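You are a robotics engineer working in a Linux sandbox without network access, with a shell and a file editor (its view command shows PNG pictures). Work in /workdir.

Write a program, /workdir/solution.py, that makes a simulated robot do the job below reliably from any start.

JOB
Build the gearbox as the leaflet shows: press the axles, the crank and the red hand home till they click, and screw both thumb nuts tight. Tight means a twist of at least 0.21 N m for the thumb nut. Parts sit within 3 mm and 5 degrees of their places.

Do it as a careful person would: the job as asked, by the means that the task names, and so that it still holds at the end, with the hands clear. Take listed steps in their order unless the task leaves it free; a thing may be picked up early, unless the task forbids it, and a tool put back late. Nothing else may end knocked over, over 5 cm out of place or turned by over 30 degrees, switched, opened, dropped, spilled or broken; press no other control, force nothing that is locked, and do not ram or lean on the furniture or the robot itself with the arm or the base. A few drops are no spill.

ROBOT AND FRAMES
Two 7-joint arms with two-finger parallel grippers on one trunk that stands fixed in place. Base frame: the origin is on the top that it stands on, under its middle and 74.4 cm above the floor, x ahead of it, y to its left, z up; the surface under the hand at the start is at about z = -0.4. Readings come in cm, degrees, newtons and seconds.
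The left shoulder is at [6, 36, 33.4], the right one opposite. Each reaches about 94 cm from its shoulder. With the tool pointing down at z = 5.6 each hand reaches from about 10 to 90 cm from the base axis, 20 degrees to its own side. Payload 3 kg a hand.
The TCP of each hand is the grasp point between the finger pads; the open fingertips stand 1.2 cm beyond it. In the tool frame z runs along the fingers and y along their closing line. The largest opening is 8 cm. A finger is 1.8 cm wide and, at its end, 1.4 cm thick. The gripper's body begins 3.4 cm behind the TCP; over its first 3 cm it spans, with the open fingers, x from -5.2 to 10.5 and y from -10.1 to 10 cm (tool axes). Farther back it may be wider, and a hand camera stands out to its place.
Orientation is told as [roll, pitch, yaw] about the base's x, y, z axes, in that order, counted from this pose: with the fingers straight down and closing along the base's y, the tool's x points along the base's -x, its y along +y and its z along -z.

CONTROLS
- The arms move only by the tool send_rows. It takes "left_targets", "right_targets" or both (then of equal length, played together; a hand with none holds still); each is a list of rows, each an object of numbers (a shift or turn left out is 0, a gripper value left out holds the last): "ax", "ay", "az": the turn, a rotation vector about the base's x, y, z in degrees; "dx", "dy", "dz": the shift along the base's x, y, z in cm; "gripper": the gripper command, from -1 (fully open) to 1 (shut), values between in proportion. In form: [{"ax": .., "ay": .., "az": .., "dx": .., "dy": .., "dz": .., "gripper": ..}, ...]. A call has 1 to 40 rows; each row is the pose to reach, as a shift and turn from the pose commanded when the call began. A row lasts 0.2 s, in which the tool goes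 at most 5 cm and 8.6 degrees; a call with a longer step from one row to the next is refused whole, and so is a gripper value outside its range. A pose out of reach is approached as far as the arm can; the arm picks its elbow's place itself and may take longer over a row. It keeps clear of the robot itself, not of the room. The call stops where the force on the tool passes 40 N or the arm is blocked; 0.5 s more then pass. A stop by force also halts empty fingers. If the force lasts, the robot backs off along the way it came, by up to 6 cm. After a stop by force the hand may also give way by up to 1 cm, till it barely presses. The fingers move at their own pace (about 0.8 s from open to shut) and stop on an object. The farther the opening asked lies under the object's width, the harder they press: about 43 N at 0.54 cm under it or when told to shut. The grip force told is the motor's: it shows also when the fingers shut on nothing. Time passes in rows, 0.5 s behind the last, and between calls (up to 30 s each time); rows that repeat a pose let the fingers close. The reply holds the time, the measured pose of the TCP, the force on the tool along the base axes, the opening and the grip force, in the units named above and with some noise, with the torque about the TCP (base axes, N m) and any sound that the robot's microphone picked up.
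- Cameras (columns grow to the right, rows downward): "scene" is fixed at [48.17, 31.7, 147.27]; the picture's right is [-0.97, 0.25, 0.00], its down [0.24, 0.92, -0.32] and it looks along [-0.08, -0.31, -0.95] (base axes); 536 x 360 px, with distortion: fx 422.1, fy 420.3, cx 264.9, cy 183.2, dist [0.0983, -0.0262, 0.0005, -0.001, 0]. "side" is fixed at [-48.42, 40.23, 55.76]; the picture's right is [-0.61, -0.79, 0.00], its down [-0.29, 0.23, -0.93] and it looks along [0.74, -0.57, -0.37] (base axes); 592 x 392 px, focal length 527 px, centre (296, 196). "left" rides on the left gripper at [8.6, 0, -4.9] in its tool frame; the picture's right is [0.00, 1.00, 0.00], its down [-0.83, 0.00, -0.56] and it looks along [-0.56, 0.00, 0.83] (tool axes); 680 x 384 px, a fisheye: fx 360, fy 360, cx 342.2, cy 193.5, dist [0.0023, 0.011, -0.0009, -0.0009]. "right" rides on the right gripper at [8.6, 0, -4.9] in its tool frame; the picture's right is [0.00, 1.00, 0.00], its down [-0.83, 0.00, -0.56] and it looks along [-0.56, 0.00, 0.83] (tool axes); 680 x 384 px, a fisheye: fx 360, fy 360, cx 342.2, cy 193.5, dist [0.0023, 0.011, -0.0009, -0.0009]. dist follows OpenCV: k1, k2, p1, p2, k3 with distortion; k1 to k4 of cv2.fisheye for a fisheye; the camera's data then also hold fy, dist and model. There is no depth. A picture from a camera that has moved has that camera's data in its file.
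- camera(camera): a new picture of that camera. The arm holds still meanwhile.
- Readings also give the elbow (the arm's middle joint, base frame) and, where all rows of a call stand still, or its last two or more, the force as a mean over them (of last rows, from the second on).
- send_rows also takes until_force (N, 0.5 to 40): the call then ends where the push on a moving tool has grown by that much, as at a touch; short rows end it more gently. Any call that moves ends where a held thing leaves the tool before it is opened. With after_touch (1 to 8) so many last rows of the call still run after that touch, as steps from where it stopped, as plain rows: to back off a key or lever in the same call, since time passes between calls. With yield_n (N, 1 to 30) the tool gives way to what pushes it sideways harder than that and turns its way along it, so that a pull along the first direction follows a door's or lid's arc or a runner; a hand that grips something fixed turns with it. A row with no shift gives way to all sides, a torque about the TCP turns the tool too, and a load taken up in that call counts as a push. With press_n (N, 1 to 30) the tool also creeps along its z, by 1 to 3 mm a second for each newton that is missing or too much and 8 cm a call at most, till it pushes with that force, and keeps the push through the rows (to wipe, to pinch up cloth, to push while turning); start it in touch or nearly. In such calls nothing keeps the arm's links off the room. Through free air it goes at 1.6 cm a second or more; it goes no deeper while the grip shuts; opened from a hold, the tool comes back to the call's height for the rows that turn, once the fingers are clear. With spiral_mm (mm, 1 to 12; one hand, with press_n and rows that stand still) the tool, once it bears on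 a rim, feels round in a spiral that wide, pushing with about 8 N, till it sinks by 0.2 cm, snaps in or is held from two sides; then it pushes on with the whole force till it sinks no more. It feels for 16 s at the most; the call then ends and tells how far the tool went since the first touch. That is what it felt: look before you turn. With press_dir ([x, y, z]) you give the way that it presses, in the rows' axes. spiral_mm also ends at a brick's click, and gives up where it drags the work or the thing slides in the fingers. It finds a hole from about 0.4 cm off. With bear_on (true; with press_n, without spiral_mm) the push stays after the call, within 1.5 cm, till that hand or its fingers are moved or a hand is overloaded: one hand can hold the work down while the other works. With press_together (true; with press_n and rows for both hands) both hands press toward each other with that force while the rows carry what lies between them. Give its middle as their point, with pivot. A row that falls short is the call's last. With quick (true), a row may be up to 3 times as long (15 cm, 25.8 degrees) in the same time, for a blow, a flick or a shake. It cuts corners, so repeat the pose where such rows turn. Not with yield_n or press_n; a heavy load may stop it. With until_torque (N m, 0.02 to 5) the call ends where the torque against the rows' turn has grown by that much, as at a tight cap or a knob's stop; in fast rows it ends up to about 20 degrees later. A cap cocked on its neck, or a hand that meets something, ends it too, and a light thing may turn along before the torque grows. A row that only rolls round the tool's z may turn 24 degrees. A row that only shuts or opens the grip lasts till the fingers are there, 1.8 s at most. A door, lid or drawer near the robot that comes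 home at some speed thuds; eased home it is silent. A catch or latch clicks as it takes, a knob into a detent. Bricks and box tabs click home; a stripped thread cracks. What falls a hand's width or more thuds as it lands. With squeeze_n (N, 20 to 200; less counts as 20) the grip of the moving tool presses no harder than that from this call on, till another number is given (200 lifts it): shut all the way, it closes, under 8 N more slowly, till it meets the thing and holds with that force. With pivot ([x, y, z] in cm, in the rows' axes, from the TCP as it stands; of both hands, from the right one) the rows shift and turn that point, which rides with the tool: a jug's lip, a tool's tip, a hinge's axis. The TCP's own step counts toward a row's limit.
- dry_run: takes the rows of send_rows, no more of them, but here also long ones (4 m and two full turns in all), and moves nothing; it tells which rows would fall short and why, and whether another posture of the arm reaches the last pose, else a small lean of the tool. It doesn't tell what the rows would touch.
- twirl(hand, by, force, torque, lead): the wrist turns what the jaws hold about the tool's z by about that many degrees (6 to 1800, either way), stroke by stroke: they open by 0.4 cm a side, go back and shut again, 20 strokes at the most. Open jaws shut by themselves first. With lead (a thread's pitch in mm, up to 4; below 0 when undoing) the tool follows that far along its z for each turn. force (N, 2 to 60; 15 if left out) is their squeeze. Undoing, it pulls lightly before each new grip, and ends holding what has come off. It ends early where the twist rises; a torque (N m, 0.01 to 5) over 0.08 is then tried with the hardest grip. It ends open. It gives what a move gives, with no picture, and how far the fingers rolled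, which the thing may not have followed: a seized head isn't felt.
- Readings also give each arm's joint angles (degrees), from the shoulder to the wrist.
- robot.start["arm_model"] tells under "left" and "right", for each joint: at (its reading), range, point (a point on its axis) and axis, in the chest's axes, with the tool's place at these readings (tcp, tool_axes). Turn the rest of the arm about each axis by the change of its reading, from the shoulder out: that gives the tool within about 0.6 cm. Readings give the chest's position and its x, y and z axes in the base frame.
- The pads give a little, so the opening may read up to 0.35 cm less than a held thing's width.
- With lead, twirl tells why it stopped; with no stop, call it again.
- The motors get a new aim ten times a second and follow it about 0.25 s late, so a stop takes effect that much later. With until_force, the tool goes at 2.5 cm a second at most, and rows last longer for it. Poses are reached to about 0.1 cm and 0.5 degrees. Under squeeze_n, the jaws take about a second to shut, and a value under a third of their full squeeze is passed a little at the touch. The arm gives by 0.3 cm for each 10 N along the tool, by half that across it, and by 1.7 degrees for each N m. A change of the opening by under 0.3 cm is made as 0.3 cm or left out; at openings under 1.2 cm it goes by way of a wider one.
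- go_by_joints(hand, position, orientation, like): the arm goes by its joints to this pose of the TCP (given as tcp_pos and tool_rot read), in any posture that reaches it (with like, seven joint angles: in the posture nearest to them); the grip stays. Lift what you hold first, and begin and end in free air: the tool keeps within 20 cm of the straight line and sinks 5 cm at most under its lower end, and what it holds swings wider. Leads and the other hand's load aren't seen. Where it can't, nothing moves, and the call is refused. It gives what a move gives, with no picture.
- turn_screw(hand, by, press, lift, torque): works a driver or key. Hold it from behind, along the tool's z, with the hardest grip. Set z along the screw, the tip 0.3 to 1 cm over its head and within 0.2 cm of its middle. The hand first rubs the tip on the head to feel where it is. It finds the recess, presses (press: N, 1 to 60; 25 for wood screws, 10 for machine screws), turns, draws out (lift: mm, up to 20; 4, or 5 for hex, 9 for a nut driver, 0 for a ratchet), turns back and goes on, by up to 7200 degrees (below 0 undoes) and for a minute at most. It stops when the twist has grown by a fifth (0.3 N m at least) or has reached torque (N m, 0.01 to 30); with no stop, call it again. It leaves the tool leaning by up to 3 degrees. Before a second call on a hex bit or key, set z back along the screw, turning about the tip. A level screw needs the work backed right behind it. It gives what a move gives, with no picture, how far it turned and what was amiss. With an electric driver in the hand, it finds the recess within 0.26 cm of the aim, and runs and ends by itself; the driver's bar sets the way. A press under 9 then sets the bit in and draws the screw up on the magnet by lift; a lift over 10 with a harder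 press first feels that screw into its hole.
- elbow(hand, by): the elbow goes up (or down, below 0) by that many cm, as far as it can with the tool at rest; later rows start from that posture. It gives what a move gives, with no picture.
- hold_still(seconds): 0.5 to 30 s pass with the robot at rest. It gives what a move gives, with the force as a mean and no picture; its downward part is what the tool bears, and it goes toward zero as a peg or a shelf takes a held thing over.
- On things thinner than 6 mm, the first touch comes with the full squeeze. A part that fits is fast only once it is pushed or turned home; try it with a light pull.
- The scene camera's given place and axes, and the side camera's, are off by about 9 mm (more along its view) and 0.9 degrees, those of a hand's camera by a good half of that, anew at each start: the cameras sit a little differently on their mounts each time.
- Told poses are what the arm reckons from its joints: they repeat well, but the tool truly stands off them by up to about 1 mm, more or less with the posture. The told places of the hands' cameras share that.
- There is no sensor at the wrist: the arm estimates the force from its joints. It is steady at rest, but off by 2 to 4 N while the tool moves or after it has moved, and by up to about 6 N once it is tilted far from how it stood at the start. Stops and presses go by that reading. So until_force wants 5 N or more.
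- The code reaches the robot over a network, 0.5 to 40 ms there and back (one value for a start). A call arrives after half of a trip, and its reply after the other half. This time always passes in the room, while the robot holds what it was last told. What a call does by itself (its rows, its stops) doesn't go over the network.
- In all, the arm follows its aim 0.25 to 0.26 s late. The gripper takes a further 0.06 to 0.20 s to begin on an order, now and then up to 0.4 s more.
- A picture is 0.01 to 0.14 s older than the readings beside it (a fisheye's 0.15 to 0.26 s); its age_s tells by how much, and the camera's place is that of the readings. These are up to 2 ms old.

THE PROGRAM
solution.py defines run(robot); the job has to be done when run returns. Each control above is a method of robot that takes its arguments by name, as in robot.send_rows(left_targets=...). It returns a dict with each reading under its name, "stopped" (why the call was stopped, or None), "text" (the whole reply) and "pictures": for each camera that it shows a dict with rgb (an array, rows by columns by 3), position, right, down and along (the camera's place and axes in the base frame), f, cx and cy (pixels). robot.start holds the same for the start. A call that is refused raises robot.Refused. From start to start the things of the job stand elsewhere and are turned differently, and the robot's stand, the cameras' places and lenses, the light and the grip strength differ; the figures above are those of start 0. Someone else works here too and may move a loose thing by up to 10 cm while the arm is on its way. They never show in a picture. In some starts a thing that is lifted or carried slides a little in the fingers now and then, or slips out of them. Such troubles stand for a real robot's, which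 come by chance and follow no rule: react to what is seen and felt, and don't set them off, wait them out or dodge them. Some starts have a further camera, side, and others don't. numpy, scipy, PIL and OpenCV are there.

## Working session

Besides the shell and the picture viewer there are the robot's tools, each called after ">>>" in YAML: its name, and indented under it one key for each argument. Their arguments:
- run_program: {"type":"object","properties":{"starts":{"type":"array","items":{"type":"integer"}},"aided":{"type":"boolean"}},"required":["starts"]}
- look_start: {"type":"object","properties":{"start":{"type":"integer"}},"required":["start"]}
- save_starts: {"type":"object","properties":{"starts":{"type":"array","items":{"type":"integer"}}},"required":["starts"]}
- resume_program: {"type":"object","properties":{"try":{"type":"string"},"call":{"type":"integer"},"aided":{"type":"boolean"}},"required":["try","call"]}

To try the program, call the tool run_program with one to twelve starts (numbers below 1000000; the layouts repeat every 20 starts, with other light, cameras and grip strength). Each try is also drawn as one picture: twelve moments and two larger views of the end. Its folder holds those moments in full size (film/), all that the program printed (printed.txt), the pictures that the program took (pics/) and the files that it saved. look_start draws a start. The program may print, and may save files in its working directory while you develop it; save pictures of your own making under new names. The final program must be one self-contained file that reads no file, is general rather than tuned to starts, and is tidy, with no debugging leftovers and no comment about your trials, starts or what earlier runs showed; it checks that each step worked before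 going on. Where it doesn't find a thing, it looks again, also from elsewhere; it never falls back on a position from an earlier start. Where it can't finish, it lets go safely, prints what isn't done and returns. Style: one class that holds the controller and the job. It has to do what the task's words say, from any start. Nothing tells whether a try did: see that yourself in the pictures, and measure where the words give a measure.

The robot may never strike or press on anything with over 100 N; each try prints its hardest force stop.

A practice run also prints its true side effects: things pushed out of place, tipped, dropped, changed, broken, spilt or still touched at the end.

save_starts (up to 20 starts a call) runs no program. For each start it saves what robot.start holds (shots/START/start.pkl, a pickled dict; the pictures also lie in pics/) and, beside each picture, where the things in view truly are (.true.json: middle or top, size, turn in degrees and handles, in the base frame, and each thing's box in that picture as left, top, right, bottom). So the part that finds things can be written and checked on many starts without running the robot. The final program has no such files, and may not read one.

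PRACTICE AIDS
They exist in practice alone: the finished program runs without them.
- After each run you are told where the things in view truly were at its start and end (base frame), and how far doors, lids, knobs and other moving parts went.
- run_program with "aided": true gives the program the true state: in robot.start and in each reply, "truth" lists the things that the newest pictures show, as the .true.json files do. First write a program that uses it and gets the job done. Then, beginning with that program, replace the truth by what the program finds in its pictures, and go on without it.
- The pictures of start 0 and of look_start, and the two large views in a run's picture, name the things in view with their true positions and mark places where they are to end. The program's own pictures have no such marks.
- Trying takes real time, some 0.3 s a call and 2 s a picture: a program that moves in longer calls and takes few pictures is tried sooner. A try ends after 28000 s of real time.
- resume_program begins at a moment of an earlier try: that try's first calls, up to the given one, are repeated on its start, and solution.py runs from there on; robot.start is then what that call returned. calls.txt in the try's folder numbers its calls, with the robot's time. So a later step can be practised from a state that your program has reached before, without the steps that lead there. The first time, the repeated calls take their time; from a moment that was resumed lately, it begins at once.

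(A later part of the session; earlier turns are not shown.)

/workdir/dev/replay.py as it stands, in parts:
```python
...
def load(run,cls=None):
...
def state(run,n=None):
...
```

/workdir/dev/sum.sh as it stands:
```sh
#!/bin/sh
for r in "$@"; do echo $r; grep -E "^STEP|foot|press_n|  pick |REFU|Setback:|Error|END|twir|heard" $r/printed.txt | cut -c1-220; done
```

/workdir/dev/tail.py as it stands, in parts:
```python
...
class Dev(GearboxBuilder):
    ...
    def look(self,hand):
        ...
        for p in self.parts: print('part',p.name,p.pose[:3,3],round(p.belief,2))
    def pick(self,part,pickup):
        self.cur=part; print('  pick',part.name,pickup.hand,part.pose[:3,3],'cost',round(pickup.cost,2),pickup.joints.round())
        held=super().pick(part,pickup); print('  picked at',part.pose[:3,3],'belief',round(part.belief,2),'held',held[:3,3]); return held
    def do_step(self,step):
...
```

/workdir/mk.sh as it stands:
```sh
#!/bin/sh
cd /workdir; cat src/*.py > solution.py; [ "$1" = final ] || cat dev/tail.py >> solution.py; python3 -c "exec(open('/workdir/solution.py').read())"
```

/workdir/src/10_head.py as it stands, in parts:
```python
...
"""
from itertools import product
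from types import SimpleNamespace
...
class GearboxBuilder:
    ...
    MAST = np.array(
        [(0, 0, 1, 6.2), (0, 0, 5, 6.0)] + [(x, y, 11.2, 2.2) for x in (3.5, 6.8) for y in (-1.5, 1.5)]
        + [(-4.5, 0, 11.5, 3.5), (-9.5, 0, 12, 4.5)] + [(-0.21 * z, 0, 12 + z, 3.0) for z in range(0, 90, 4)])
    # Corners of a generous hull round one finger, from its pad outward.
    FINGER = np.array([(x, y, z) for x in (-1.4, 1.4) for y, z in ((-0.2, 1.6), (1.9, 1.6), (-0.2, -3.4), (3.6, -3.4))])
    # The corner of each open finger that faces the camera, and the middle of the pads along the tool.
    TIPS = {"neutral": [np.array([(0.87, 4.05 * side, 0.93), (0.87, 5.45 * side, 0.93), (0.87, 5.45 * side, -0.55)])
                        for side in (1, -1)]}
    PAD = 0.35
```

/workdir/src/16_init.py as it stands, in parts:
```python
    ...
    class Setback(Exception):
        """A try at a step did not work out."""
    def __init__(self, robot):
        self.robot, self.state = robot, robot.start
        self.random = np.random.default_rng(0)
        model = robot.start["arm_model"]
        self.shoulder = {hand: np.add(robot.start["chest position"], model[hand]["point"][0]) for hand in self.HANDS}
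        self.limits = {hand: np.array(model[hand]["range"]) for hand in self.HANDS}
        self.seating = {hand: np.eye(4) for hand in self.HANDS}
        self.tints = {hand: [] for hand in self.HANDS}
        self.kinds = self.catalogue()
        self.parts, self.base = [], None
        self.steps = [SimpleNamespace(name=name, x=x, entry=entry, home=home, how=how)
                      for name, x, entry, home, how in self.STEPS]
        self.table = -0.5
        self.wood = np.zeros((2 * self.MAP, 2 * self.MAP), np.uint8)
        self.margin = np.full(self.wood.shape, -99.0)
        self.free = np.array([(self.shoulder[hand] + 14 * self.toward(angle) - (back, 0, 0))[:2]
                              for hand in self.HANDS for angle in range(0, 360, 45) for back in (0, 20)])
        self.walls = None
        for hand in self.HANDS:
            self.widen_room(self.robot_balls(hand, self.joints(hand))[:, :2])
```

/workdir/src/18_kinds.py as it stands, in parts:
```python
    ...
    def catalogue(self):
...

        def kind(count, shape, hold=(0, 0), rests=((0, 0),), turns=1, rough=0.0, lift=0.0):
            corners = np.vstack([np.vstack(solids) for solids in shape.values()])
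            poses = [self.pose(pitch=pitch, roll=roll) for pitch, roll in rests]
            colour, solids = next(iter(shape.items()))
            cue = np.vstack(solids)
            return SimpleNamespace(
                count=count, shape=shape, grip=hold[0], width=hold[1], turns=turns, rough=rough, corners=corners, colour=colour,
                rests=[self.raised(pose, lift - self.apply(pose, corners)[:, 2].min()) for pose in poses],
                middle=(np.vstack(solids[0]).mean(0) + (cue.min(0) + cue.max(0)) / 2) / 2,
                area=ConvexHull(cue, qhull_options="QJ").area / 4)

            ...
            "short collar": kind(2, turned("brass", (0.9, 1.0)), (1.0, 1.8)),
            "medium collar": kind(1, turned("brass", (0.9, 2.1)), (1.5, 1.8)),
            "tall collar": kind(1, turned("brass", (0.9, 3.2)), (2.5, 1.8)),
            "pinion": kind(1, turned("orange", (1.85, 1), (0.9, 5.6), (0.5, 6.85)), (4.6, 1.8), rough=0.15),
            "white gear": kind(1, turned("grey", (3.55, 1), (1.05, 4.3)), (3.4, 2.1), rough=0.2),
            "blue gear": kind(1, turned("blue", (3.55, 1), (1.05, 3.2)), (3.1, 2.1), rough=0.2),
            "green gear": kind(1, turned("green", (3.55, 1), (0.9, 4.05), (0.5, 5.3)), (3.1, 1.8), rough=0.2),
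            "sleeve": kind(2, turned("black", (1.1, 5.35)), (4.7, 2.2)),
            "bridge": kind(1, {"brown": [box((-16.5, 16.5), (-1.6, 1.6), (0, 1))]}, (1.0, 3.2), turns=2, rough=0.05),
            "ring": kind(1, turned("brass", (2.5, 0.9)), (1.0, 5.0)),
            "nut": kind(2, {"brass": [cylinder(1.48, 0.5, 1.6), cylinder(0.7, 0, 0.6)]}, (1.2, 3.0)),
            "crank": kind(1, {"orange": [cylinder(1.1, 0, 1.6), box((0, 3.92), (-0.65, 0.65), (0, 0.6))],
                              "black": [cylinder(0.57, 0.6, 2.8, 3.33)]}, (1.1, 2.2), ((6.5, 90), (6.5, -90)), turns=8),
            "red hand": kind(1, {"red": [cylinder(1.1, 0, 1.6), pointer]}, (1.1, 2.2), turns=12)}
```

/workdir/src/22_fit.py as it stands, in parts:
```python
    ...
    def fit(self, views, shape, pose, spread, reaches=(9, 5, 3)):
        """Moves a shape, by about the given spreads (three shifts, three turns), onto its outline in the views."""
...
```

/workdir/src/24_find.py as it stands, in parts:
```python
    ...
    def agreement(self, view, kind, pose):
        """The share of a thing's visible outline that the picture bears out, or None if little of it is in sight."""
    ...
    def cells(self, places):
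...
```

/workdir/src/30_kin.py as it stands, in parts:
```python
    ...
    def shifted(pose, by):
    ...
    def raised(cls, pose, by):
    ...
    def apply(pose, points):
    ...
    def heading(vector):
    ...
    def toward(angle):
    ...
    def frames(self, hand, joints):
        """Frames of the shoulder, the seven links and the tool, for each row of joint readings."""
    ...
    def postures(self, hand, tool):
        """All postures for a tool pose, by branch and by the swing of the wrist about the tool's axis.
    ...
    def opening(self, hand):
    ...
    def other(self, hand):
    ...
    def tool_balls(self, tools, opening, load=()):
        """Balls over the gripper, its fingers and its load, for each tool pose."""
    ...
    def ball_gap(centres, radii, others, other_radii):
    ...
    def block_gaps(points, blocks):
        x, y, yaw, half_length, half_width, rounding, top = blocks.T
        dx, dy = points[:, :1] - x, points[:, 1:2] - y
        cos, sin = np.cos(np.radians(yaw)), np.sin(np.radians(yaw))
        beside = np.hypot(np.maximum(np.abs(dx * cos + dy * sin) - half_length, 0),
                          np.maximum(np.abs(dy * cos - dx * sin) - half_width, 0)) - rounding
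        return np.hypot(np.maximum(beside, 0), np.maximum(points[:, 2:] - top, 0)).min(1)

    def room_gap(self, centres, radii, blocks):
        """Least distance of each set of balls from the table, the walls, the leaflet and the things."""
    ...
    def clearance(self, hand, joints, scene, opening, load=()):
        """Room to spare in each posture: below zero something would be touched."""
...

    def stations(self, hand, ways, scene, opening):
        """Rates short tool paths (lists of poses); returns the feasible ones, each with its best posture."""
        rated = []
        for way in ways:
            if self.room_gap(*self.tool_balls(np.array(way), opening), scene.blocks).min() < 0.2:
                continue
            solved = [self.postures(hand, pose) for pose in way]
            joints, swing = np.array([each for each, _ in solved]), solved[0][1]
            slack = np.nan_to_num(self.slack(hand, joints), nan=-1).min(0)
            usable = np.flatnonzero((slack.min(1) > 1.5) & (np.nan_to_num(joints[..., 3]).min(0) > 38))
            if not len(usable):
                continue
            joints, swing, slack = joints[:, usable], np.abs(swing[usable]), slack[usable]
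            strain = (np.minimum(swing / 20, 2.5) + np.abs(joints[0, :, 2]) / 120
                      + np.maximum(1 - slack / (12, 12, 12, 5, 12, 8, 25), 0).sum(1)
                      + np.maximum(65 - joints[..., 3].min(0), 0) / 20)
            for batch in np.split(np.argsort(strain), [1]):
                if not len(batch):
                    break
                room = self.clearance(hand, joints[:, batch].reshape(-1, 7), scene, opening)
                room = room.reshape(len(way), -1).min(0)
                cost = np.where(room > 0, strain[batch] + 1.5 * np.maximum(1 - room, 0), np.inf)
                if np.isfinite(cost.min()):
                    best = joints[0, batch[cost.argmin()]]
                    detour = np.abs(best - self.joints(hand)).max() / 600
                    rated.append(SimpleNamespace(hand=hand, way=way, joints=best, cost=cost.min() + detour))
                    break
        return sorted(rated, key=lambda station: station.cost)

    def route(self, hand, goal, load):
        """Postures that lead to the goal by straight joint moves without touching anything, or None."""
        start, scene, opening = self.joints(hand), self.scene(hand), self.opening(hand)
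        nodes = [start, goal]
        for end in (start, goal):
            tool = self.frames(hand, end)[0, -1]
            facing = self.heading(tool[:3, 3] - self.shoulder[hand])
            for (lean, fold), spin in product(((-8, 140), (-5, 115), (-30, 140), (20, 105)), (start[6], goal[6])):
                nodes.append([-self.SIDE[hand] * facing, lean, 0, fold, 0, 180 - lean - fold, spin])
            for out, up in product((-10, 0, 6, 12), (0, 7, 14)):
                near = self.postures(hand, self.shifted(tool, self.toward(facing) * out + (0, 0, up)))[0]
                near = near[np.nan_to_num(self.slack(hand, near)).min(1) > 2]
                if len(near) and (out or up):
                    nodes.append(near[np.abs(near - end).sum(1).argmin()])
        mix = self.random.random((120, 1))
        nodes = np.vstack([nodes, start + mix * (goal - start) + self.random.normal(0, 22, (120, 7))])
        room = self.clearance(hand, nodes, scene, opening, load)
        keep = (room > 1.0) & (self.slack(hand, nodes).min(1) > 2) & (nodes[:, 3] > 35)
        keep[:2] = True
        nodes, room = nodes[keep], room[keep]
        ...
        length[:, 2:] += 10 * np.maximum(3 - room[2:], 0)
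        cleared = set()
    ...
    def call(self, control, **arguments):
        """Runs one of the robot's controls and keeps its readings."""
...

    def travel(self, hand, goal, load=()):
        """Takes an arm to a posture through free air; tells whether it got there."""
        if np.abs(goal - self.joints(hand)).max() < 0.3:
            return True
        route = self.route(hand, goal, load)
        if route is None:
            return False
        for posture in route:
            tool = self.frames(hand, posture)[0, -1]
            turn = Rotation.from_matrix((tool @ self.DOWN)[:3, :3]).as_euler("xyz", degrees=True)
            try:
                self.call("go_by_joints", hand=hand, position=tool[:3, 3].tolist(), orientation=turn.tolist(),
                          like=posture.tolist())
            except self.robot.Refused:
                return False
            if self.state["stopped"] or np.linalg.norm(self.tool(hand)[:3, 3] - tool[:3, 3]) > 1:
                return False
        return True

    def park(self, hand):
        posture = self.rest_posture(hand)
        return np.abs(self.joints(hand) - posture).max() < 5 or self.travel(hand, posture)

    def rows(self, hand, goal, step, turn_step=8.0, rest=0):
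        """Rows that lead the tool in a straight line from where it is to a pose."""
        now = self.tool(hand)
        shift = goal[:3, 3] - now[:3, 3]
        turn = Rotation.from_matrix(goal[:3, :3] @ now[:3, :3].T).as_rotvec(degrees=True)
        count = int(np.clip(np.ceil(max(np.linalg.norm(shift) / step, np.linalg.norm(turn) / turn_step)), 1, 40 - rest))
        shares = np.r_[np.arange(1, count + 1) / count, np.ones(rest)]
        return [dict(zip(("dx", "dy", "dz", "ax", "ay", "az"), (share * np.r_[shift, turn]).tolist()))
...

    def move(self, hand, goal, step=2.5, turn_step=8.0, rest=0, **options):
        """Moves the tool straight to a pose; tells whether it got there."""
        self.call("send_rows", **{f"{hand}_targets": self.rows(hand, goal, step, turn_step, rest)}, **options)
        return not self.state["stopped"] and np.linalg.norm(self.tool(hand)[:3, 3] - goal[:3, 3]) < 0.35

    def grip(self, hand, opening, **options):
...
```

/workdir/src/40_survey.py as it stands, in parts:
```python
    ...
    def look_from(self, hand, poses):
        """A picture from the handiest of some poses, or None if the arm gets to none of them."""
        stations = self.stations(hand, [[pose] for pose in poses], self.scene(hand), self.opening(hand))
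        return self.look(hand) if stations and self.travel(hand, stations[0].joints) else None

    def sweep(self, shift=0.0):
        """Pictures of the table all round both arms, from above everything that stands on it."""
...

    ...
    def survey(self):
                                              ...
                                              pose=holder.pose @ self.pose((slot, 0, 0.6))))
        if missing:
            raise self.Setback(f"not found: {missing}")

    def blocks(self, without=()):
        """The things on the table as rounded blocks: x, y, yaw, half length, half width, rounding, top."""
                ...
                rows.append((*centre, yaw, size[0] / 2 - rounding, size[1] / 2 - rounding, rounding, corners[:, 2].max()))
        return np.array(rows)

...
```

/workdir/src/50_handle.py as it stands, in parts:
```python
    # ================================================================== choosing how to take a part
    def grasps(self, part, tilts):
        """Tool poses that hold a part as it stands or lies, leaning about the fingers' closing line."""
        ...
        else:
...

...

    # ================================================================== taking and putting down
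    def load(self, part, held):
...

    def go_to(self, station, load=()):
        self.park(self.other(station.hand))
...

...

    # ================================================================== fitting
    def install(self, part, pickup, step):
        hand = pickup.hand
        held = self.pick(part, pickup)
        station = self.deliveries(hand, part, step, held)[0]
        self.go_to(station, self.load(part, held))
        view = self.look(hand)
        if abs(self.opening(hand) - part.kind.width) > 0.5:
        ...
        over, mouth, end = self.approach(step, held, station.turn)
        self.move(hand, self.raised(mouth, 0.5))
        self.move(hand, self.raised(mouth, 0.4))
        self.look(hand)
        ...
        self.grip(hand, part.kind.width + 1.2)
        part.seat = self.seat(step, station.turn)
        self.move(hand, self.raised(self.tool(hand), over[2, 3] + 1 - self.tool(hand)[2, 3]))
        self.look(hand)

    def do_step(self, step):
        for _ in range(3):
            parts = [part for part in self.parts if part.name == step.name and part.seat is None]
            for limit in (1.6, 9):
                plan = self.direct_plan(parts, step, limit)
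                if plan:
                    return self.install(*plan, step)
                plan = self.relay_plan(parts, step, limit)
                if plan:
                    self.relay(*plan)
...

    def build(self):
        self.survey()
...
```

```bash
cd /workdir && python3 - <<'E'
def sub(f,a,b):
    s=open(f).read(); assert a in s,(f,a); open(f,'w').write(s.replace(a,b))
def between(f,a,b,new):
    s=open(f).read(); i=s.index(a); j=s.index(b,i) if b else len(s); open(f,'w').write(s[:i]+new+s[j:])
open('dev/ed.py','w').write('''def sub(f,a,b):
    s=open(f).read(); assert a in s,(f,a); open(f,'w').write(s.replace(a,b))
def between(f,a,b,new):
    s=open(f).read(); i=s.index(a); j=s.index(b,i) if b else len(s); open(f,'w').write(s[:i]+new+s[j:])
''')
between('src/30_kin.py','    def stations(','    def route(','''    def nearest_posture(self, hand, tool, like):
        joints = self.postures(hand, tool)[0]
        joints = joints[np.nan_to_num(self.slack(hand, joints)).min(1) > 1.5]
        return joints[np.abs(joints - like).sum(1).argmin()] if len(joints) else None

    def stations(self, hand, options, scene, opening):
        """Yields those options whose short tool path the arm can follow, the easiest first.

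        Each gets its hand, the posture at the head of its path, and a cost for strain and tight room.
        """
        rated = []
        for option in options:
            centres, radii = self.tool_balls(np.array(option.way), opening)
            if self.room_gap(centres, radii, scene.blocks).min() < 0.2:
                continue
            room = min((self.block_gaps(centres[-1], scene.blocks) - radii).min(),
                       self.ball_gap(centres, radii, scene.balls[:, :3], scene.balls[:, 3]).min() / 6)
            joints, swing = self.postures(hand, option.way[-1])
            slack = self.slack(hand, joints)
            cost = (np.minimum(np.abs(swing) / 20, 2.5) + np.abs(joints[:, 2]) / 120
                    + np.maximum(1 - slack / (12, 12, 12, 5, 12, 8, 25), 0).sum(1)
                    + np.maximum(65 - joints[:, 3], 0) / 20 + np.abs(joints - self.joints(hand)).max(1) / 900
                    + sum(np.abs(joints - barred).max(1) < 40 for barred in self.barred[hand])
                    + option.cost + 1.5 * max(1 - room, 0))
            usable = np.flatnonzero((slack.min(1) > 1.5) & (joints[:, 3] > 38))
            usable = usable[cost[usable].argsort()]
            rated += [(cost[usable[rank]], option, joints[usable[rank]]) for rank in (0, 1, 4, 7, 12) if rank < len(usable)]
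        for cost, option, joints in sorted(rated, key=lambda row: row[0]):
            if cost > self.MOST_STRAIN or hasattr(option, "hand") or self.clearance(hand, joints, scene, opening)[0] < 0:
                continue
            for pose in option.way[-2::-1]:
                before, joints = joints, self.nearest_posture(hand, pose, joints)
                if joints is None or np.abs(joints - before).max() > 35 or self.clearance(hand, joints, scene, opening)[0] < 0:
                    break
            else:
                option.hand, option.joints, option.cost, option.opening = hand, joints, cost, opening
                yield option

''')
sub('src/30_kin.py','''                near = self.postures(hand, self.shifted(tool, self.toward(facing) * out + (0, 0, up)))[0]
                near = near[np.nan_to_num(self.slack(hand, near)).min(1) > 2]
                if len(near) and (out or up):
                    nodes.append(near[np.abs(near - end).sum(1).argmin()])
''','''                near = self.nearest_posture(hand, self.shifted(tool, self.toward(facing) * out + (0, 0, up)), end)
                if near is not None and (out or up):
                    nodes.append(near)
''')
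sub('src/30_kin.py','np.maximum(points[:, 2:] - top, 0)).min(1)','np.maximum(points[:, 2:] - top, 0)).min(1, initial=99)')
sub('src/40_survey.py','return np.array(rows)','return np.reshape(rows, (-1, 7))')
between('src/30_kin.py','    def travel(','    def park(','''    def travel(self, hand, goal, load=()):
        """Takes an arm to a posture through free air; tells whether it got there."""
        if np.abs(goal - self.joints(hand)).max() < 0.3:
            return True
        route = self.route(hand, goal, load)
        return route is not None and all(self.swing(hand, posture) for posture in route)

    def swing(self, hand, posture, halvings=3):
        """One straight joint move, made in halves if the tool's path bulges or sags."""
        start = self.joints(hand)
        tools = self.frames(hand, np.linspace(start, posture, 11))[:, -1]
        path, tool = tools[:, :3, 3], tools[-1]
        bulge = np.linalg.norm(path - np.linspace(path[0], path[-1], 11), axis=1).max()
        if halvings and (bulge > 16 or path[:, 2].min() < path[[0, -1], 2].min() - 3.5):
            return all(self.swing(hand, stop, halvings - 1) for stop in ((start + posture) / 2, posture))
        turn = Rotation.from_matrix((tool @ self.DOWN)[:3, :3]).as_euler("xyz", degrees=True)
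        try:
            self.call("go_by_joints", hand=hand, position=tool[:3, 3].tolist(), orientation=turn.tolist(),
                      like=posture.tolist())
        except self.robot.Refused:
            return False
        return self.arrived(hand, tool)

    def arrived(self, hand, goal):
        """Whether the last move reached its goal; notes the pose from which the next rows count."""
        there = not self.state["stopped"] and np.linalg.norm(self.tool(hand)[:3, 3] - goal[:3, 3]) < 0.4
        self.aim[hand] = goal if there else self.tool(hand)
        return there

''')
sub('src/30_kin.py','        now = self.tool(hand)\n','        now = self.aim[hand]\n')
sub('src/30_kin.py','''        return not self.state["stopped"] and np.linalg.norm(self.tool(hand)[:3, 3] - goal[:3, 3]) < 0.35''','        return self.arrived(hand, goal)')
sub('src/16_init.py','        self.tints =','''        self.aim = {hand: self.tool(hand) for hand in self.HANDS}
        self.barred = {hand: [] for hand in self.HANDS}
        self.tints =''')
sub('src/10_head.py','    PAD = 0.35\n','    PAD = 0.35\n    MOST_STRAIN = 4.0\n')
between('src/40_survey.py','        stations = self.stations(hand, [[pose]','    def sweep(','''        options = [SimpleNamespace(way=[pose], cost=0.0) for pose in poses]
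        station = next(self.stations(hand, options, self.scene(hand), self.opening(hand)), None)
        return self.look(hand) if station and self.travel(hand, station.joints) else None

''')
between('src/50_handle.py','    def grasps(','    # ================================================================== taking and putting down','''    def way_to(self, tool):
        """The path by which the tool comes down to a pose at the table, and leaves it."""
        above = self.raised(tool, 3)
        return [self.shifted(above, -4 * tool[:3, 2]), above, tool]

    def grasps(self, part, tilt):
        """Ways to hold a part as it stands or lies, with the tool leaning about the fingers' closing line."""
        kind, pose = part.kind, part.pose
        if abs(pose[2, 2]) < 0.95:
            pads = ((kind.corners[:, 0].min() + kind.corners[:, 0].max()) / 2, 0, max(kind.grip, 1.45))
            holds = [(pads, self.heading(pose[:3, 2]) + turn, 0) for turn in (0, 180)]
        else:
            holds = [((shift, 0, kind.grip), self.heading(pose[:3, 0]) + skew + turn, abs(shift) / 6 + abs(skew) / 900)
                     for shift, skew, turn in product(kind.shifts, kind.skews, (0, 180))]
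        for pads, yaw, cost in holds:
            tool = self.pose(self.apply(pose, pads), yaw, tilt) @ self.DOWN
            tool[2, 3] = max(tool[2, 3], self.table + 0.15 + 0.85 * abs(tool[2, 2]) + 0.9 * abs(tool[2, 0]))
            tool = self.shifted(tool, -self.PAD * tool[:3, 2])
            held = np.linalg.inv(tool) @ pose
            if held[2, 2] < -0.3:
                yield SimpleNamespace(part=part, way=self.way_to(tool), held=held, cost=cost + abs(tilt) / 50)

    def breadth(self, part):
        """How wide a part is where the fingers take it."""
        lying = abs(part.pose[2, 2]) < 0.95 and part.kind.turns > 1
        return np.ptp(part.kind.corners[:, 0]) if lying else part.kind.width

    def pickups(self, hand, part, tilt):
        """The best few stations at which a hand can take a part."""
        scene = self.scene(hand, True, [part])
        for play in (1.8, 0.7):
            stations = self.stations(hand, self.grasps(part, tilt), scene, min(self.breadth(part) + play, 8))
            best = list(islice(stations, 1 if part.kind.turns == 1 else 6))
            if best:
                break
        return best

    def seat(self, step, turn=0.0):
        return self.pose((step.x, 0, step.home), turn)

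    def approach(self, step, held, turn):
        """Tool poses for a step: over its hole or pin, at its mouth, and as far down as the hand may follow."""
        home = self.base.pose @ self.seat(step, turn) @ np.linalg.inv(held)
        mouth = self.raised(home, step.entry - step.home)
        return [self.raised(mouth, 3), mouth, self.raised(home, max(self.table + step.entry - 2.9 - home[2, 3], 0))]

    def deliveries(self, hand, part, step, held):
        """Yields the stations at which a hand that holds a part so can do a step, the best first."""
        turns = {1: range(0, 360, 15), 2: (0, 180)}.get(part.kind.turns, (0,))
        options = [SimpleNamespace(way=self.approach(step, held, turn), turn=turn, cost=0.0) for turn in turns]
        return self.stations(hand, options, self.scene(hand, True, [part]), part.kind.width + 1)

    def free_spots(self, part, hands):
        """Bare places of the table that the hands reach at their ease, those nearest the part first."""
        spots = np.array([(x, y, self.table) for x in range(16, 62, 3) for y in range(-70, 71, 3)])
        for hand in hands:
            reach = np.linalg.norm((spots - self.shoulder[hand])[:, :2], axis=1)
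            spots = spots[(reach > 35) & (reach < 70) & (self.margin[self.cells(spots)] > 10)]
        bare = cv2.distanceTransform(self.wood, cv2.DIST_L2, 5)[self.cells(spots)]
        bare[np.linalg.norm(spots - part.pose[:3, 3], axis=1) < 9] = 99
        room = np.minimum(self.block_gaps(spots, self.blocks([part])), bare)
        room -= np.linalg.norm(part.kind.corners[:, :2], axis=1).max()
        cost = np.linalg.norm(spots - part.pose[:3, 3], axis=1) - 8 * np.minimum(room, 5)
        return spots[[index for index in cost.argsort() if room[index] > 1.5]]

    def setdowns(self, hand, part, held, taker):
        """Yields stations at which a hand can stand a part where another reaches it, if need be not quite upright."""
        scene = self.scene(hand, True, [part])
        upright = np.degrees(np.arctan2(held[0, 2], -held[2, 2]))
        for spot in self.free_spots(part, (hand, taker))[:40:4]:
            options = []
            for short, yaw in product((0, 10, 20) if abs(upright) > 45 else (0,), range(0, 360, 30)):
                tool = self.pose(yaw=yaw, pitch=upright - np.sign(upright) * short) @ self.DOWN
                foot = self.apply(tool @ held, part.kind.corners)[:, 2].min()
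                tool[:3, 3] = (*(spot - (tool @ held)[:3, 3])[:2], self.table + 0.1 - foot)
                options.append(SimpleNamespace(way=self.way_to(tool), cost=short / 20))
            yield from islice(self.stations(hand, options, scene, self.breadth(part) + 1.5), 1)

    def plan(self, step):
        """The best pickup for a step, and the hand for which the part is to be set down first, if any."""
        parts = [part for part in self.parts if part.name == step.name and part.seat is None]
        plans = []
        for part, hand, tilt in product(parts, self.HANDS, (0, 20, 40, -20) if step.name == "axle" else (0,)):
            if part.pose[2, 2] > 0.95 and not any(cost < 0.3 + abs(tilt) / 50 for cost, *_ in plans):
                for pickup in self.pickups(hand, part, tilt):
                    for delivery in islice(self.deliveries(hand, part, step, pickup.held), 1):
                        plans.append((pickup.cost + 1.5 * delivery.cost, pickup, None))
        for part, taker in product(parts, self.HANDS):
            square = np.linalg.inv(self.raised(self.DOWN, part.kind.grip + self.PAD))
            for delivery in islice(self.deliveries(taker, part, step, square), 1):
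                rest = 1.2 + 1.5 * delivery.cost
                for tilt, hand in product((0, 20, -20, 40) if part.pose[2, 2] > 0.95 else (-24, 50), self.HANDS):
                    if all(rest + abs(tilt) / 50 < cost for cost, *_ in plans):
                        for pickup in self.pickups(hand, part, tilt)[:1]:
                            for setdown in islice(self.setdowns(hand, part, pickup.held, taker), 1):
                                plans.append((rest + pickup.cost + setdown.cost, pickup, taker))
        if not plans:
            raise self.Setback(f"no hand gets at the {step.name}")
        return min(plans, key=lambda plan: plan[0])[1:]

''')
between('src/50_handle.py','    def go_to(','    # ================================================================== fitting','''    def go_to(self, stations, load=()):
        """Takes the arm to the first of some stations that it gets to."""
        for station in islice(stations, 4):
            self.park(self.other(station.hand))
            if self.travel(station.hand, station.joints, load):
                return station
            self.barred[station.hand].append(station.joints)
        raise self.Setback("the arm did not get there")

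    def pick(self, pickup):
        """Looks at a part from close by, takes and lifts it; returns its pose in the tool frame."""
        hand, part, kind = pickup.hand, pickup.part, pickup.part.kind
        self.grip(hand, pickup.opening)
        self.go_to([pickup])
        planned, view = part.pose.copy(), self.look(hand)
        free = 15 * (kind.turns > 1 or abs(part.pose[2, 2]) < 0.95)
        part.pose = self.fit([view], kind.shape, part.pose, (1, 1, 0, 0, 0, free), (16, 8, 5, 4))
        part.belief = self.agreement(view, kind, part.pose) or 0
        if part.belief < 0.3:
            raise self.Setback(f"the {part.name} is not where it was")
        way = part.pose @ np.linalg.inv(planned) @ np.array(pickup.way)
        self.move(hand, way[1])
        self.move(hand, way[2], 0.5, until_force=12)
        held = np.linalg.inv(self.tool(hand)) @ part.pose
        held[1, 3] = pickup.held[1, 3]
        self.grip(hand, 0, squeeze_n=200)
        self.look(hand)
        self.move(hand, way[1], 0.6)
        self.move(hand, way[0])
        if abs(self.opening(hand) - self.breadth(part)) > 0.5:
            raise self.Setback(f"the {part.name} is not in the fingers")
        return held

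    def relay(self, pickup, taker):
        hand, part = pickup.hand, pickup.part
        held = self.pick(pickup)
        station = self.go_to(self.setdowns(hand, part, held, taker), self.load(part, held))
        self.move(hand, station.way[1])
        self.move(hand, station.way[2], 0.4, until_force=8)
        pose = self.tool(hand) @ held
        self.look(hand)
        self.grip(hand, self.breadth(part) + 1.5)
        part.pose = self.pose((*pose[:2, 3], self.table), self.heading(pose[:3, 0]))
        self.move(hand, station.way[0])
        self.look(hand)

''')
sub('src/50_handle.py','''    def install(self, part, pickup, step):
        hand = pickup.hand
        held = self.pick(part, pickup)
        station = self.deliveries(hand, part, step, held)[0]
        self.go_to(station, self.load(part, held))
''','''    def install(self, pickup, step):
        hand, part = pickup.hand, pickup.part
        held = self.pick(pickup)
        station = self.go_to(self.deliveries(hand, part, step, held), self.load(part, held))
''')
sub('src/50_handle.py','''        self.move(hand, self.raised(mouth, 0.5))
''','')
sub('src/50_handle.py','''        part.seat = self.seat(step, station.turn)
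''','''        part.seat = self.seat(step, station.turn)
        self.aim[hand] = self.tool(hand)
''')
between('src/50_handle.py','    def do_step(','    def build(','''    def do_step(self, step):
        for _ in range(3):
            pickup, taker = self.plan(step)
            if not taker:
                return self.install(pickup, step)
            self.relay(pickup, taker)
        raise self.Setback("no way")

''')
sub('src/10_head.py','import product','import islice, product')
sub('src/18_kinds.py','rough=0.0, lift=0.0):','rough=0.0, lift=0.0, shifts=(0,),\n                 skews=range(-75, 91, 15)):')
sub('src/18_kinds.py','                rests=[','                shifts=shifts, skews=skews,\n                rests=[')
sub('src/18_kinds.py','turns=2, rough=0.05)','turns=2, rough=0.05,\n                           shifts=(0, 3, -3, 6, -6), skews=(0,))')
sub('src/18_kinds.py','turns=8)','turns=8,\n                          skews=(0, 20, -20))')
sub('src/18_kinds.py','turns=12)','turns=12, skews=(0, 20, -20))')
sub('dev/tail.py','''    def pick(self,part,pickup):
        self.cur=part;''','''    def arrived(self,hand,goal):
        T=self.tool(hand); self.errs.append(np.r_[self.n,T[:3,3]-goal[:3,3],Rotation.from_matrix(T[:3,:3]@goal[:3,:3].T).as_rotvec(degrees=True)]); print('        err',self.errs[-1][1:]); return super().arrived(hand,goal)
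    errs=[]
    def pick(self,pickup):
        part=pickup.part; self.cur=part;''')
sub('dev/tail.py','super().pick(part,pickup)','super().pick(pickup)')
sub('src/40_survey.py','''        if missing:
            raise self.Setback(f"not found: {missing}")
''','')
E
./mk.sh; cat > dev/t_plan2.py <<'E'
from replay import *
g,log=state(sys.argv[1])
def sim(g):
  for step in g.steps:
    for k in range(3):
        t=time.time()
        try: p,taker=g.plan(step)
        except g.Setback as e: print('  NOWAY',step.name,[q.pose[:2,3].round() for q in g.parts if q.name==step.name and q.seat is None]); p=None; break
        tilt=np.degrees(np.arccos(-p.way[-1][2,2]))
        if taker:
            s=next(g.setdowns(p.hand,p.part,p.held,taker)); P=s.way[-1]@p.held
            print('  relay',step.name,p.hand,p.part.pose[:2,3].round(),f'tilt {tilt:.0f} c {p.cost:.1f} ->',P[:2,3].round(),f'c {s.cost:.1f} {time.time()-t:.1f}s')
            p.part.pose=g.pose((*P[:2,3],g.table),g.heading(P[:3,0]))
        else:
            s=next(g.deliveries(p.hand,p.part,step,p.held))
            if max(p.cost,s.cost)>.7 or time.time()-t>3: print('  ',step.name,p.hand,p.part.pose[:2,3].round(),f'tilt {tilt:.0f} c {p.cost:.1f} d {s.cost:.1f} {time.time()-t:.1f}s')
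            p.part.seat=g.seat(step,s.turn); break
    if p is None:
        for q in [q for q in g.parts if q.name==step.name and q.seat is None][:1]: q.seat=g.seat(step)
if __name__=='__main__': sim(g)
E
cd dev; time python3 t_plan2.py 016_start0; time python3 t_plan2.py 015_start10
```

```text
  relay short collar right [  8. -51.] tilt 40 c 1.3 -> [ 25. -67.] c 0.1 2.3s
   short collar right [ 25. -67.] tilt 0 c 0.2 d 1.1 0.4s
  relay short collar right [ 24. -39.] tilt 40 c 1.3 -> [16.  2.] c 0.8 0.7s
  relay short collar right [16.  2.] tilt 40 c 1.7 -> [16.  2.] c 0.8 1.0s
  relay short collar right [16.  2.] tilt 40 c 1.7 -> [16.  2.] c 0.8 1.0s
  relay medium collar right [ 46. -53.] tilt 0 c 0.1 -> [49. -1.] c 0.1 0.3s
   medium collar left [49. -1.] tilt 0 c 0.1 d 1.1 0.2s
  relay tall collar right [ 22. -49.] tilt 40 c 1.0 -> [25.  5.] c 0.3 1.2s
   tall collar left [25.  5.] tilt 0 c 0.1 d 1.0 0.3s
  relay pinion left [ 14. -24.] tilt 20 c 1.4 -> [25.  5.] c 0.2 1.9s
  relay white gear right [ 38. -62.] tilt 0 c 0.1 -> [49.  2.] c 0.1 0.6s
  relay green gear right [ 15. -65.] tilt 20 c 0.8 -> [25.  5.] c 0.1 1.0s
   sleeve right [43. 25.] tilt 0 c 0.1 d 0.9 0.3s
   sleeve left [ 35. -16.] tilt 0 c 0.2 d 0.8 0.3s
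  relay ring right [ 60. -47.] tilt 0 c 0.1 -> [49.  2.] c 0.1 0.2s
  relay nut right [ 32. -45.] tilt 20 c 0.7 -> [ 37. -19.] c 0.1 0.9s
   nut left [ 37. -19.] tilt 0 c 0.2 d 0.8 0.3s
  NOWAY crank [array([36., -4.])]
   red hand left [ 35. -27.] tilt 0 c 0.8 d 1.8 0.2s
   axle right [31. 36.] tilt 20 c 0.7 d 0.2 1.8s
   axle right [29. 39.] tilt 20 c 0.7 d 0.2 1.5s
   axle left [26. 47.] tilt 40 c 1.2 d 0.1 1.1s
   axle right [28. 43.] tilt 20 c 1.3 d 0.2 1.0s
   short collar right [ 33. -13.] tilt 0 c 0.2 d 1.1 0.4s
   short collar left [18. 20.] tilt 0 c 2.7 d 1.1 1.5s
   medium collar right [ 58. -25.] tilt 0 c 0.1 d 1.1 0.2s
   tall collar left [20.  3.] tilt nan c 0.3 d 1.1 0.2s
  NOWAY white gear [array([10.,  9.])]
   sleeve right [53. 19.] tilt 0 c 0.1 d 0.9 0.7s
   sleeve left [48. -7.] tilt 0 c 0.1 d 0.9 0.2s
  NOWAY bridge [array([42., 10.])]
  relay nut left [ 11. -12.] tilt 20 c 1.2 -> [16. -1.] c 1.0 2.9s
  relay nut left [12. 21.] tilt 40 c 1.3 -> [46. 17.] c 0.2 3.2s
  relay nut left [16. -1.] tilt 20 c 1.3 -> [16. -1.] c 1.0 1.8s
  relay nut left [16. -1.] tilt 20 c 1.3 -> [16. -1.] c 1.0 1.8s
  relay nut left [16. -1.] tilt 20 c 1.3 -> [16. -1.] c 1.0 1.8s
  relay crank left [41. 56.] tilt 24 c 2.1 -> [40. 56.] c 0.6 0.2s
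   crank left [40. 56.] tilt 0 c 0.1 d 1.3 0.1s
   red hand right [ 58. -13.] tilt 0 c 0.1 d 1.2 0.1s
real	0m16.952s
user	0m17.100s
sys	0m0.036s
/workdir/dev/t_plan2.py:9: RuntimeWarning: invalid value encountered in arccos
  tilt=np.degrees(np.arccos(-p.way[-1][2,2]))

real	0m24.272s
user	0m24.403s
sys	0m0.032s
```

```bash
cd /workdir && python3 - <<'E'
exec(open('dev/ed.py').read())
sub('src/50_handle.py','for y in range(-70, 71, 3)])','for y in range(-70, 71, 3) if np.hypot(x, y) > 28])')
E
./mk.sh
```

```text
(no output)
```

>>> run_program:
  starts: [0,16,18]
  aided: true

```text
start 0: the program ran to its end; ended at 218 s after 181 calls; force stops 0; side effects: none; picture: runs/017_start0/film.png
truly, at the start (base frame, cm): gearbox base middle [25.8, -18.6, 5.0], turned -89.0 degrees; short brass collar middle [8.0, -50.9, 0.1], turned 122.0 degrees; short brass collar middle [24.2, -38.6, 0.1], turned -50.0 degrees; medium brass collar middle [46.3, -52.8, 0.7], turned 154.0 degrees; tall brass collar middle [22.3, -49.0, 1.2], turned 32.0 degrees; input pinion middle [13.9, -24.0, 3.1], turned -5.0 degrees; double gear middle [38.4, -61.4, 1.8], turned -18.0 degrees; double gear middle [52.9, 24.9, 1.2], turned -179.0 degrees; output gear middle [14.6, -65.0, 2.3], turned 40.0 degrees; pillar sleeve middle [42.7, 25.3, 2.3], turned -112.0 degrees; pillar sleeve middle [34.8, -16.2, 2.3], turned 81.0 degrees; wooden bridge middle [42.3, -17.0, 0.1], turned -85.0 degrees; scale ring middle [59.6, -46.7, 0.1], turned -3.0 degrees; steel axle middle [29.8, 15.4, 4.0], turned -147.0 degrees; steel axle middle [32.0, 12.1, 4.0], turned -147.0 degrees; steel axle middle [34.2, 8.7, 4.0], turned -147.0 degrees
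truly, at the end (base frame, cm): gearbox base middle [25.8, -18.6, 5.0], turned -89.0 degrees; short brass collar middle [8.0, -50.9, 0.1], turned 122.0 degrees; short brass collar middle [24.2, -38.6, 0.1], turned -50.0 degrees; medium brass collar middle [46.3, -52.8, 0.7], turned 154.0 degrees; tall brass collar middle [22.3, -49.0, 1.2], turned 32.0 degrees; input pinion middle [13.9, -24.0, 3.1], turned -5.0 degrees; double gear middle [38.4, -61.4, 1.8], turned -18.0 degrees; double gear middle [52.9, 24.9, 1.2], turned -179.0 degrees; output gear middle [14.6, -65.0, 2.3], turned 40.0 degrees; pillar sleeve middle [42.7, 25.3, 2.3], turned -112.0 degrees; pillar sleeve middle [34.8, -16.2, 2.3], turned 81.0 degrees; wooden bridge middle [42.3, -17.0, 0.1], turned -85.0 degrees; scale ring middle [59.6, -46.7, 0.1], turned -3.0 degrees; steel axle middle [26.0, -26.9, 4.2], turned -132.0 degrees; steel axle middle [25.6, -10.5, 4.2], turned -147.0 degrees; steel axle middle [25.7, -16.0, 4.2], turned -147.0 degrees

start 16: the program ran to its end; ended at 288 s after 218 calls; force stops 0; side effects: none; picture: runs/017_start16/film.png
truly, at the start (base frame, cm): gearbox base middle [29.3, 1.0, 4.6], turned -94.0 degrees; short brass collar middle [12.2, -18.6, -0.3], turned -27.0 degrees; short brass collar middle [15.9, -3.3, -0.3], turned -143.0 degrees; medium brass collar middle [14.4, -28.5, 0.2], turned -51.0 degrees; tall brass collar middle [21.2, -1.0, 0.8], turned -160.0 degrees; input pinion middle [45.7, -7.9, 2.6], turned 31.0 degrees; double gear middle [3.7, -20.4, 1.3], turned 85.0 degrees; double gear middle [53.9, 43.1, 0.8], turned 19.0 degrees; output gear middle [54.0, -21.9, 1.8], turned -151.0 degrees; pillar sleeve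 middle [52.2, 13.3, 1.8], turned 143.0 degrees; pillar sleeve middle [14.7, 5.3, 1.8], turned -95.0 degrees; wooden bridge middle [38.7, 3.5, -0.3], turned -93.0 degrees; scale ring middle [41.5, -25.0, -0.4], turned 72.0 degrees; steel axle middle [24.6, 38.2, 3.5], turned -171.0 degrees; steel axle middle [25.2, 34.2, 3.5], turned -171.0 degrees; steel axle middle [25.9, 30.3, 3.5], turned -171.0 degrees
truly, at the end (base frame, cm): gearbox base middle [29.3, 1.0, 4.6], turned -94.0 degrees; short brass collar middle [36.9, -18.9, -0.3], turned -12.0 degrees; short brass collar middle [15.9, -3.3, -0.3], turned -143.0 degrees; medium brass collar middle [14.4, -28.5, 0.2], turned -51.0 degrees; tall brass collar middle [21.2, -1.0, 0.8], turned -160.0 degrees; input pinion middle [45.7, -7.9, 2.6], turned 31.0 degrees; double gear middle [3.7, -20.4, 1.3], turned 85.0 degrees; double gear middle [53.9, 43.1, 0.8], turned 19.0 degrees; output gear middle [54.0, -21.9, 1.8], turned -151.0 degrees; pillar sleeve middle [52.2, 13.3, 1.8], turned 143.0 degrees; pillar sleeve middle [14.7, 5.3, 1.8], turned -95.0 degrees; wooden bridge middle [38.7, 3.5, -0.3], turned -93.0 degrees; scale ring middle [41.5, -25.0, -0.4], turned 72.0 degrees; steel axle middle [28.7, -7.3, 3.7], turned -109.0 degrees; steel axle middle [29.1, -1.8, 3.7], turned -97.0 degrees; steel axle middle [29.6, 3.8, 3.7], turned 133.0 degrees

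start 18: the program ran to its end; ended at 281 s after 225 calls; force stops 1, the hardest at 41 N; side effects: gb collar0 is still touched; picture: runs/017_start18/film.png
truly, at the start (base frame, cm): gearbox base middle [28.2, -10.3, 5.3], turned -87.0 degrees; short brass collar middle [19.6, -26.9, 0.4], turned 50.0 degrees; short brass collar middle [39.5, -34.4, 0.4], turned -10.0 degrees; medium brass collar middle [19.1, -55.1, 1.0], turned 98.0 degrees; tall brass collar middle [28.6, -36.4, 1.5], turned 38.0 degrees; input pinion middle [46.6, 4.6, 3.4], turned 110.0 degrees; double gear middle [60.1, -26.7, 2.1], turned 35.0 degrees; double gear middle [11.4, 22.1, 1.5], turned 31.0 degrees; output gear middle [11.2, -15.5, 2.6], turned -5.0 degrees; pillar sleeve middle [16.7, 5.3, 2.6], turned -157.0 degrees; pillar sleeve middle [44.6, -10.6, 2.6], turned 45.0 degrees; wooden bridge middle [37.3, -5.7, 0.4], turned -88.0 degrees; scale ring middle [30.8, -50.4, 0.4], turned -69.0 degrees; steel axle middle [23.4, 25.1, 4.3], turned -177.0 degrees; steel axle middle [23.6, 21.1, 4.3], turned -177.0 degrees; steel axle middle [23.8, 17.1, 4.3], turned -177.0 degrees
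truly, at the end (base frame, cm): gearbox base middle [28.2, -10.3, 5.3], turned -87.0 degrees; short brass collar middle [27.4, -6.0, 44.3], turned 83.0 degrees; short brass collar middle [27.7, -2.1, 2.4], turned 38.0 degrees; medium brass collar middle [19.1, -55.1, 1.0], turned 98.0 degrees; tall brass collar middle [28.6, -36.4, 1.5], turned 38.0 degrees; input pinion middle [46.6, 4.6, 3.4], turned 110.0 degrees; double gear middle [60.1, -26.7, 2.1], turned 35.0 degrees; double gear middle [11.4, 22.1, 1.5], turned 31.0 degrees; output gear middle [11.2, -15.5, 2.6], turned -5.0 degrees; pillar sleeve middle [16.7, 5.3, 2.6], turned -157.0 degrees; pillar sleeve middle [44.6, -10.6, 2.6], turned 45.0 degrees; wooden bridge middle [37.3, -5.7, 0.4], turned -88.0 degrees; scale ring middle [30.8, -50.4, 0.4], turned -69.0 degrees; steel axle middle [28.6, -18.4, 4.5], turned -72.0 degrees; steel axle middle [28.3, -13.0, 4.5], turned 137.0 degrees; steel axle middle [27.8, -2.1, 4.5], turned 153.0 degrees
```

```bash
cd /workdir; dev/sum.sh runs/017_start0 | tail -n +22 | cut -c1-170; dev/sum.sh runs/017_start16 | tail -n 4; dev/sum.sh runs/017_start18 | tail -n 4
```

```text
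STEP 178 short collar -8.175 t 214.0 real 249 base [ 25.8  -18.62  -0.31] -88.54
  pick short collar left [ 24.2  -38.6   -0.33] cost 1.92 [ 62.  62.  23.  63. -24.  59. -64.]
    #181 REFUSED go_by_joints it found no way there; nothing moved
<run_path>.GearboxBuilder.Setback: the arm did not get there
END real 254
  pick short collar right [ 12.2  -18.6   -0.85] cost 1.4 [-37.  14.  79. 169.   8.  44.  24.]
  pick short collar right [ 37.01 -19.03  -0.85] cost 0.08 [ 29.   5.  -0. 164.   0.  11.  14.]
<run_path>.GearboxBuilder.Setback: the short collar is not in the fingers
END real 325
    #224 REFUSED go_by_joints it found no way there; nothing moved
    #225 REFUSED go_by_joints it found no way there; nothing moved
<run_path>.GearboxBuilder.Setback: the arm did not get there
END real 318
```

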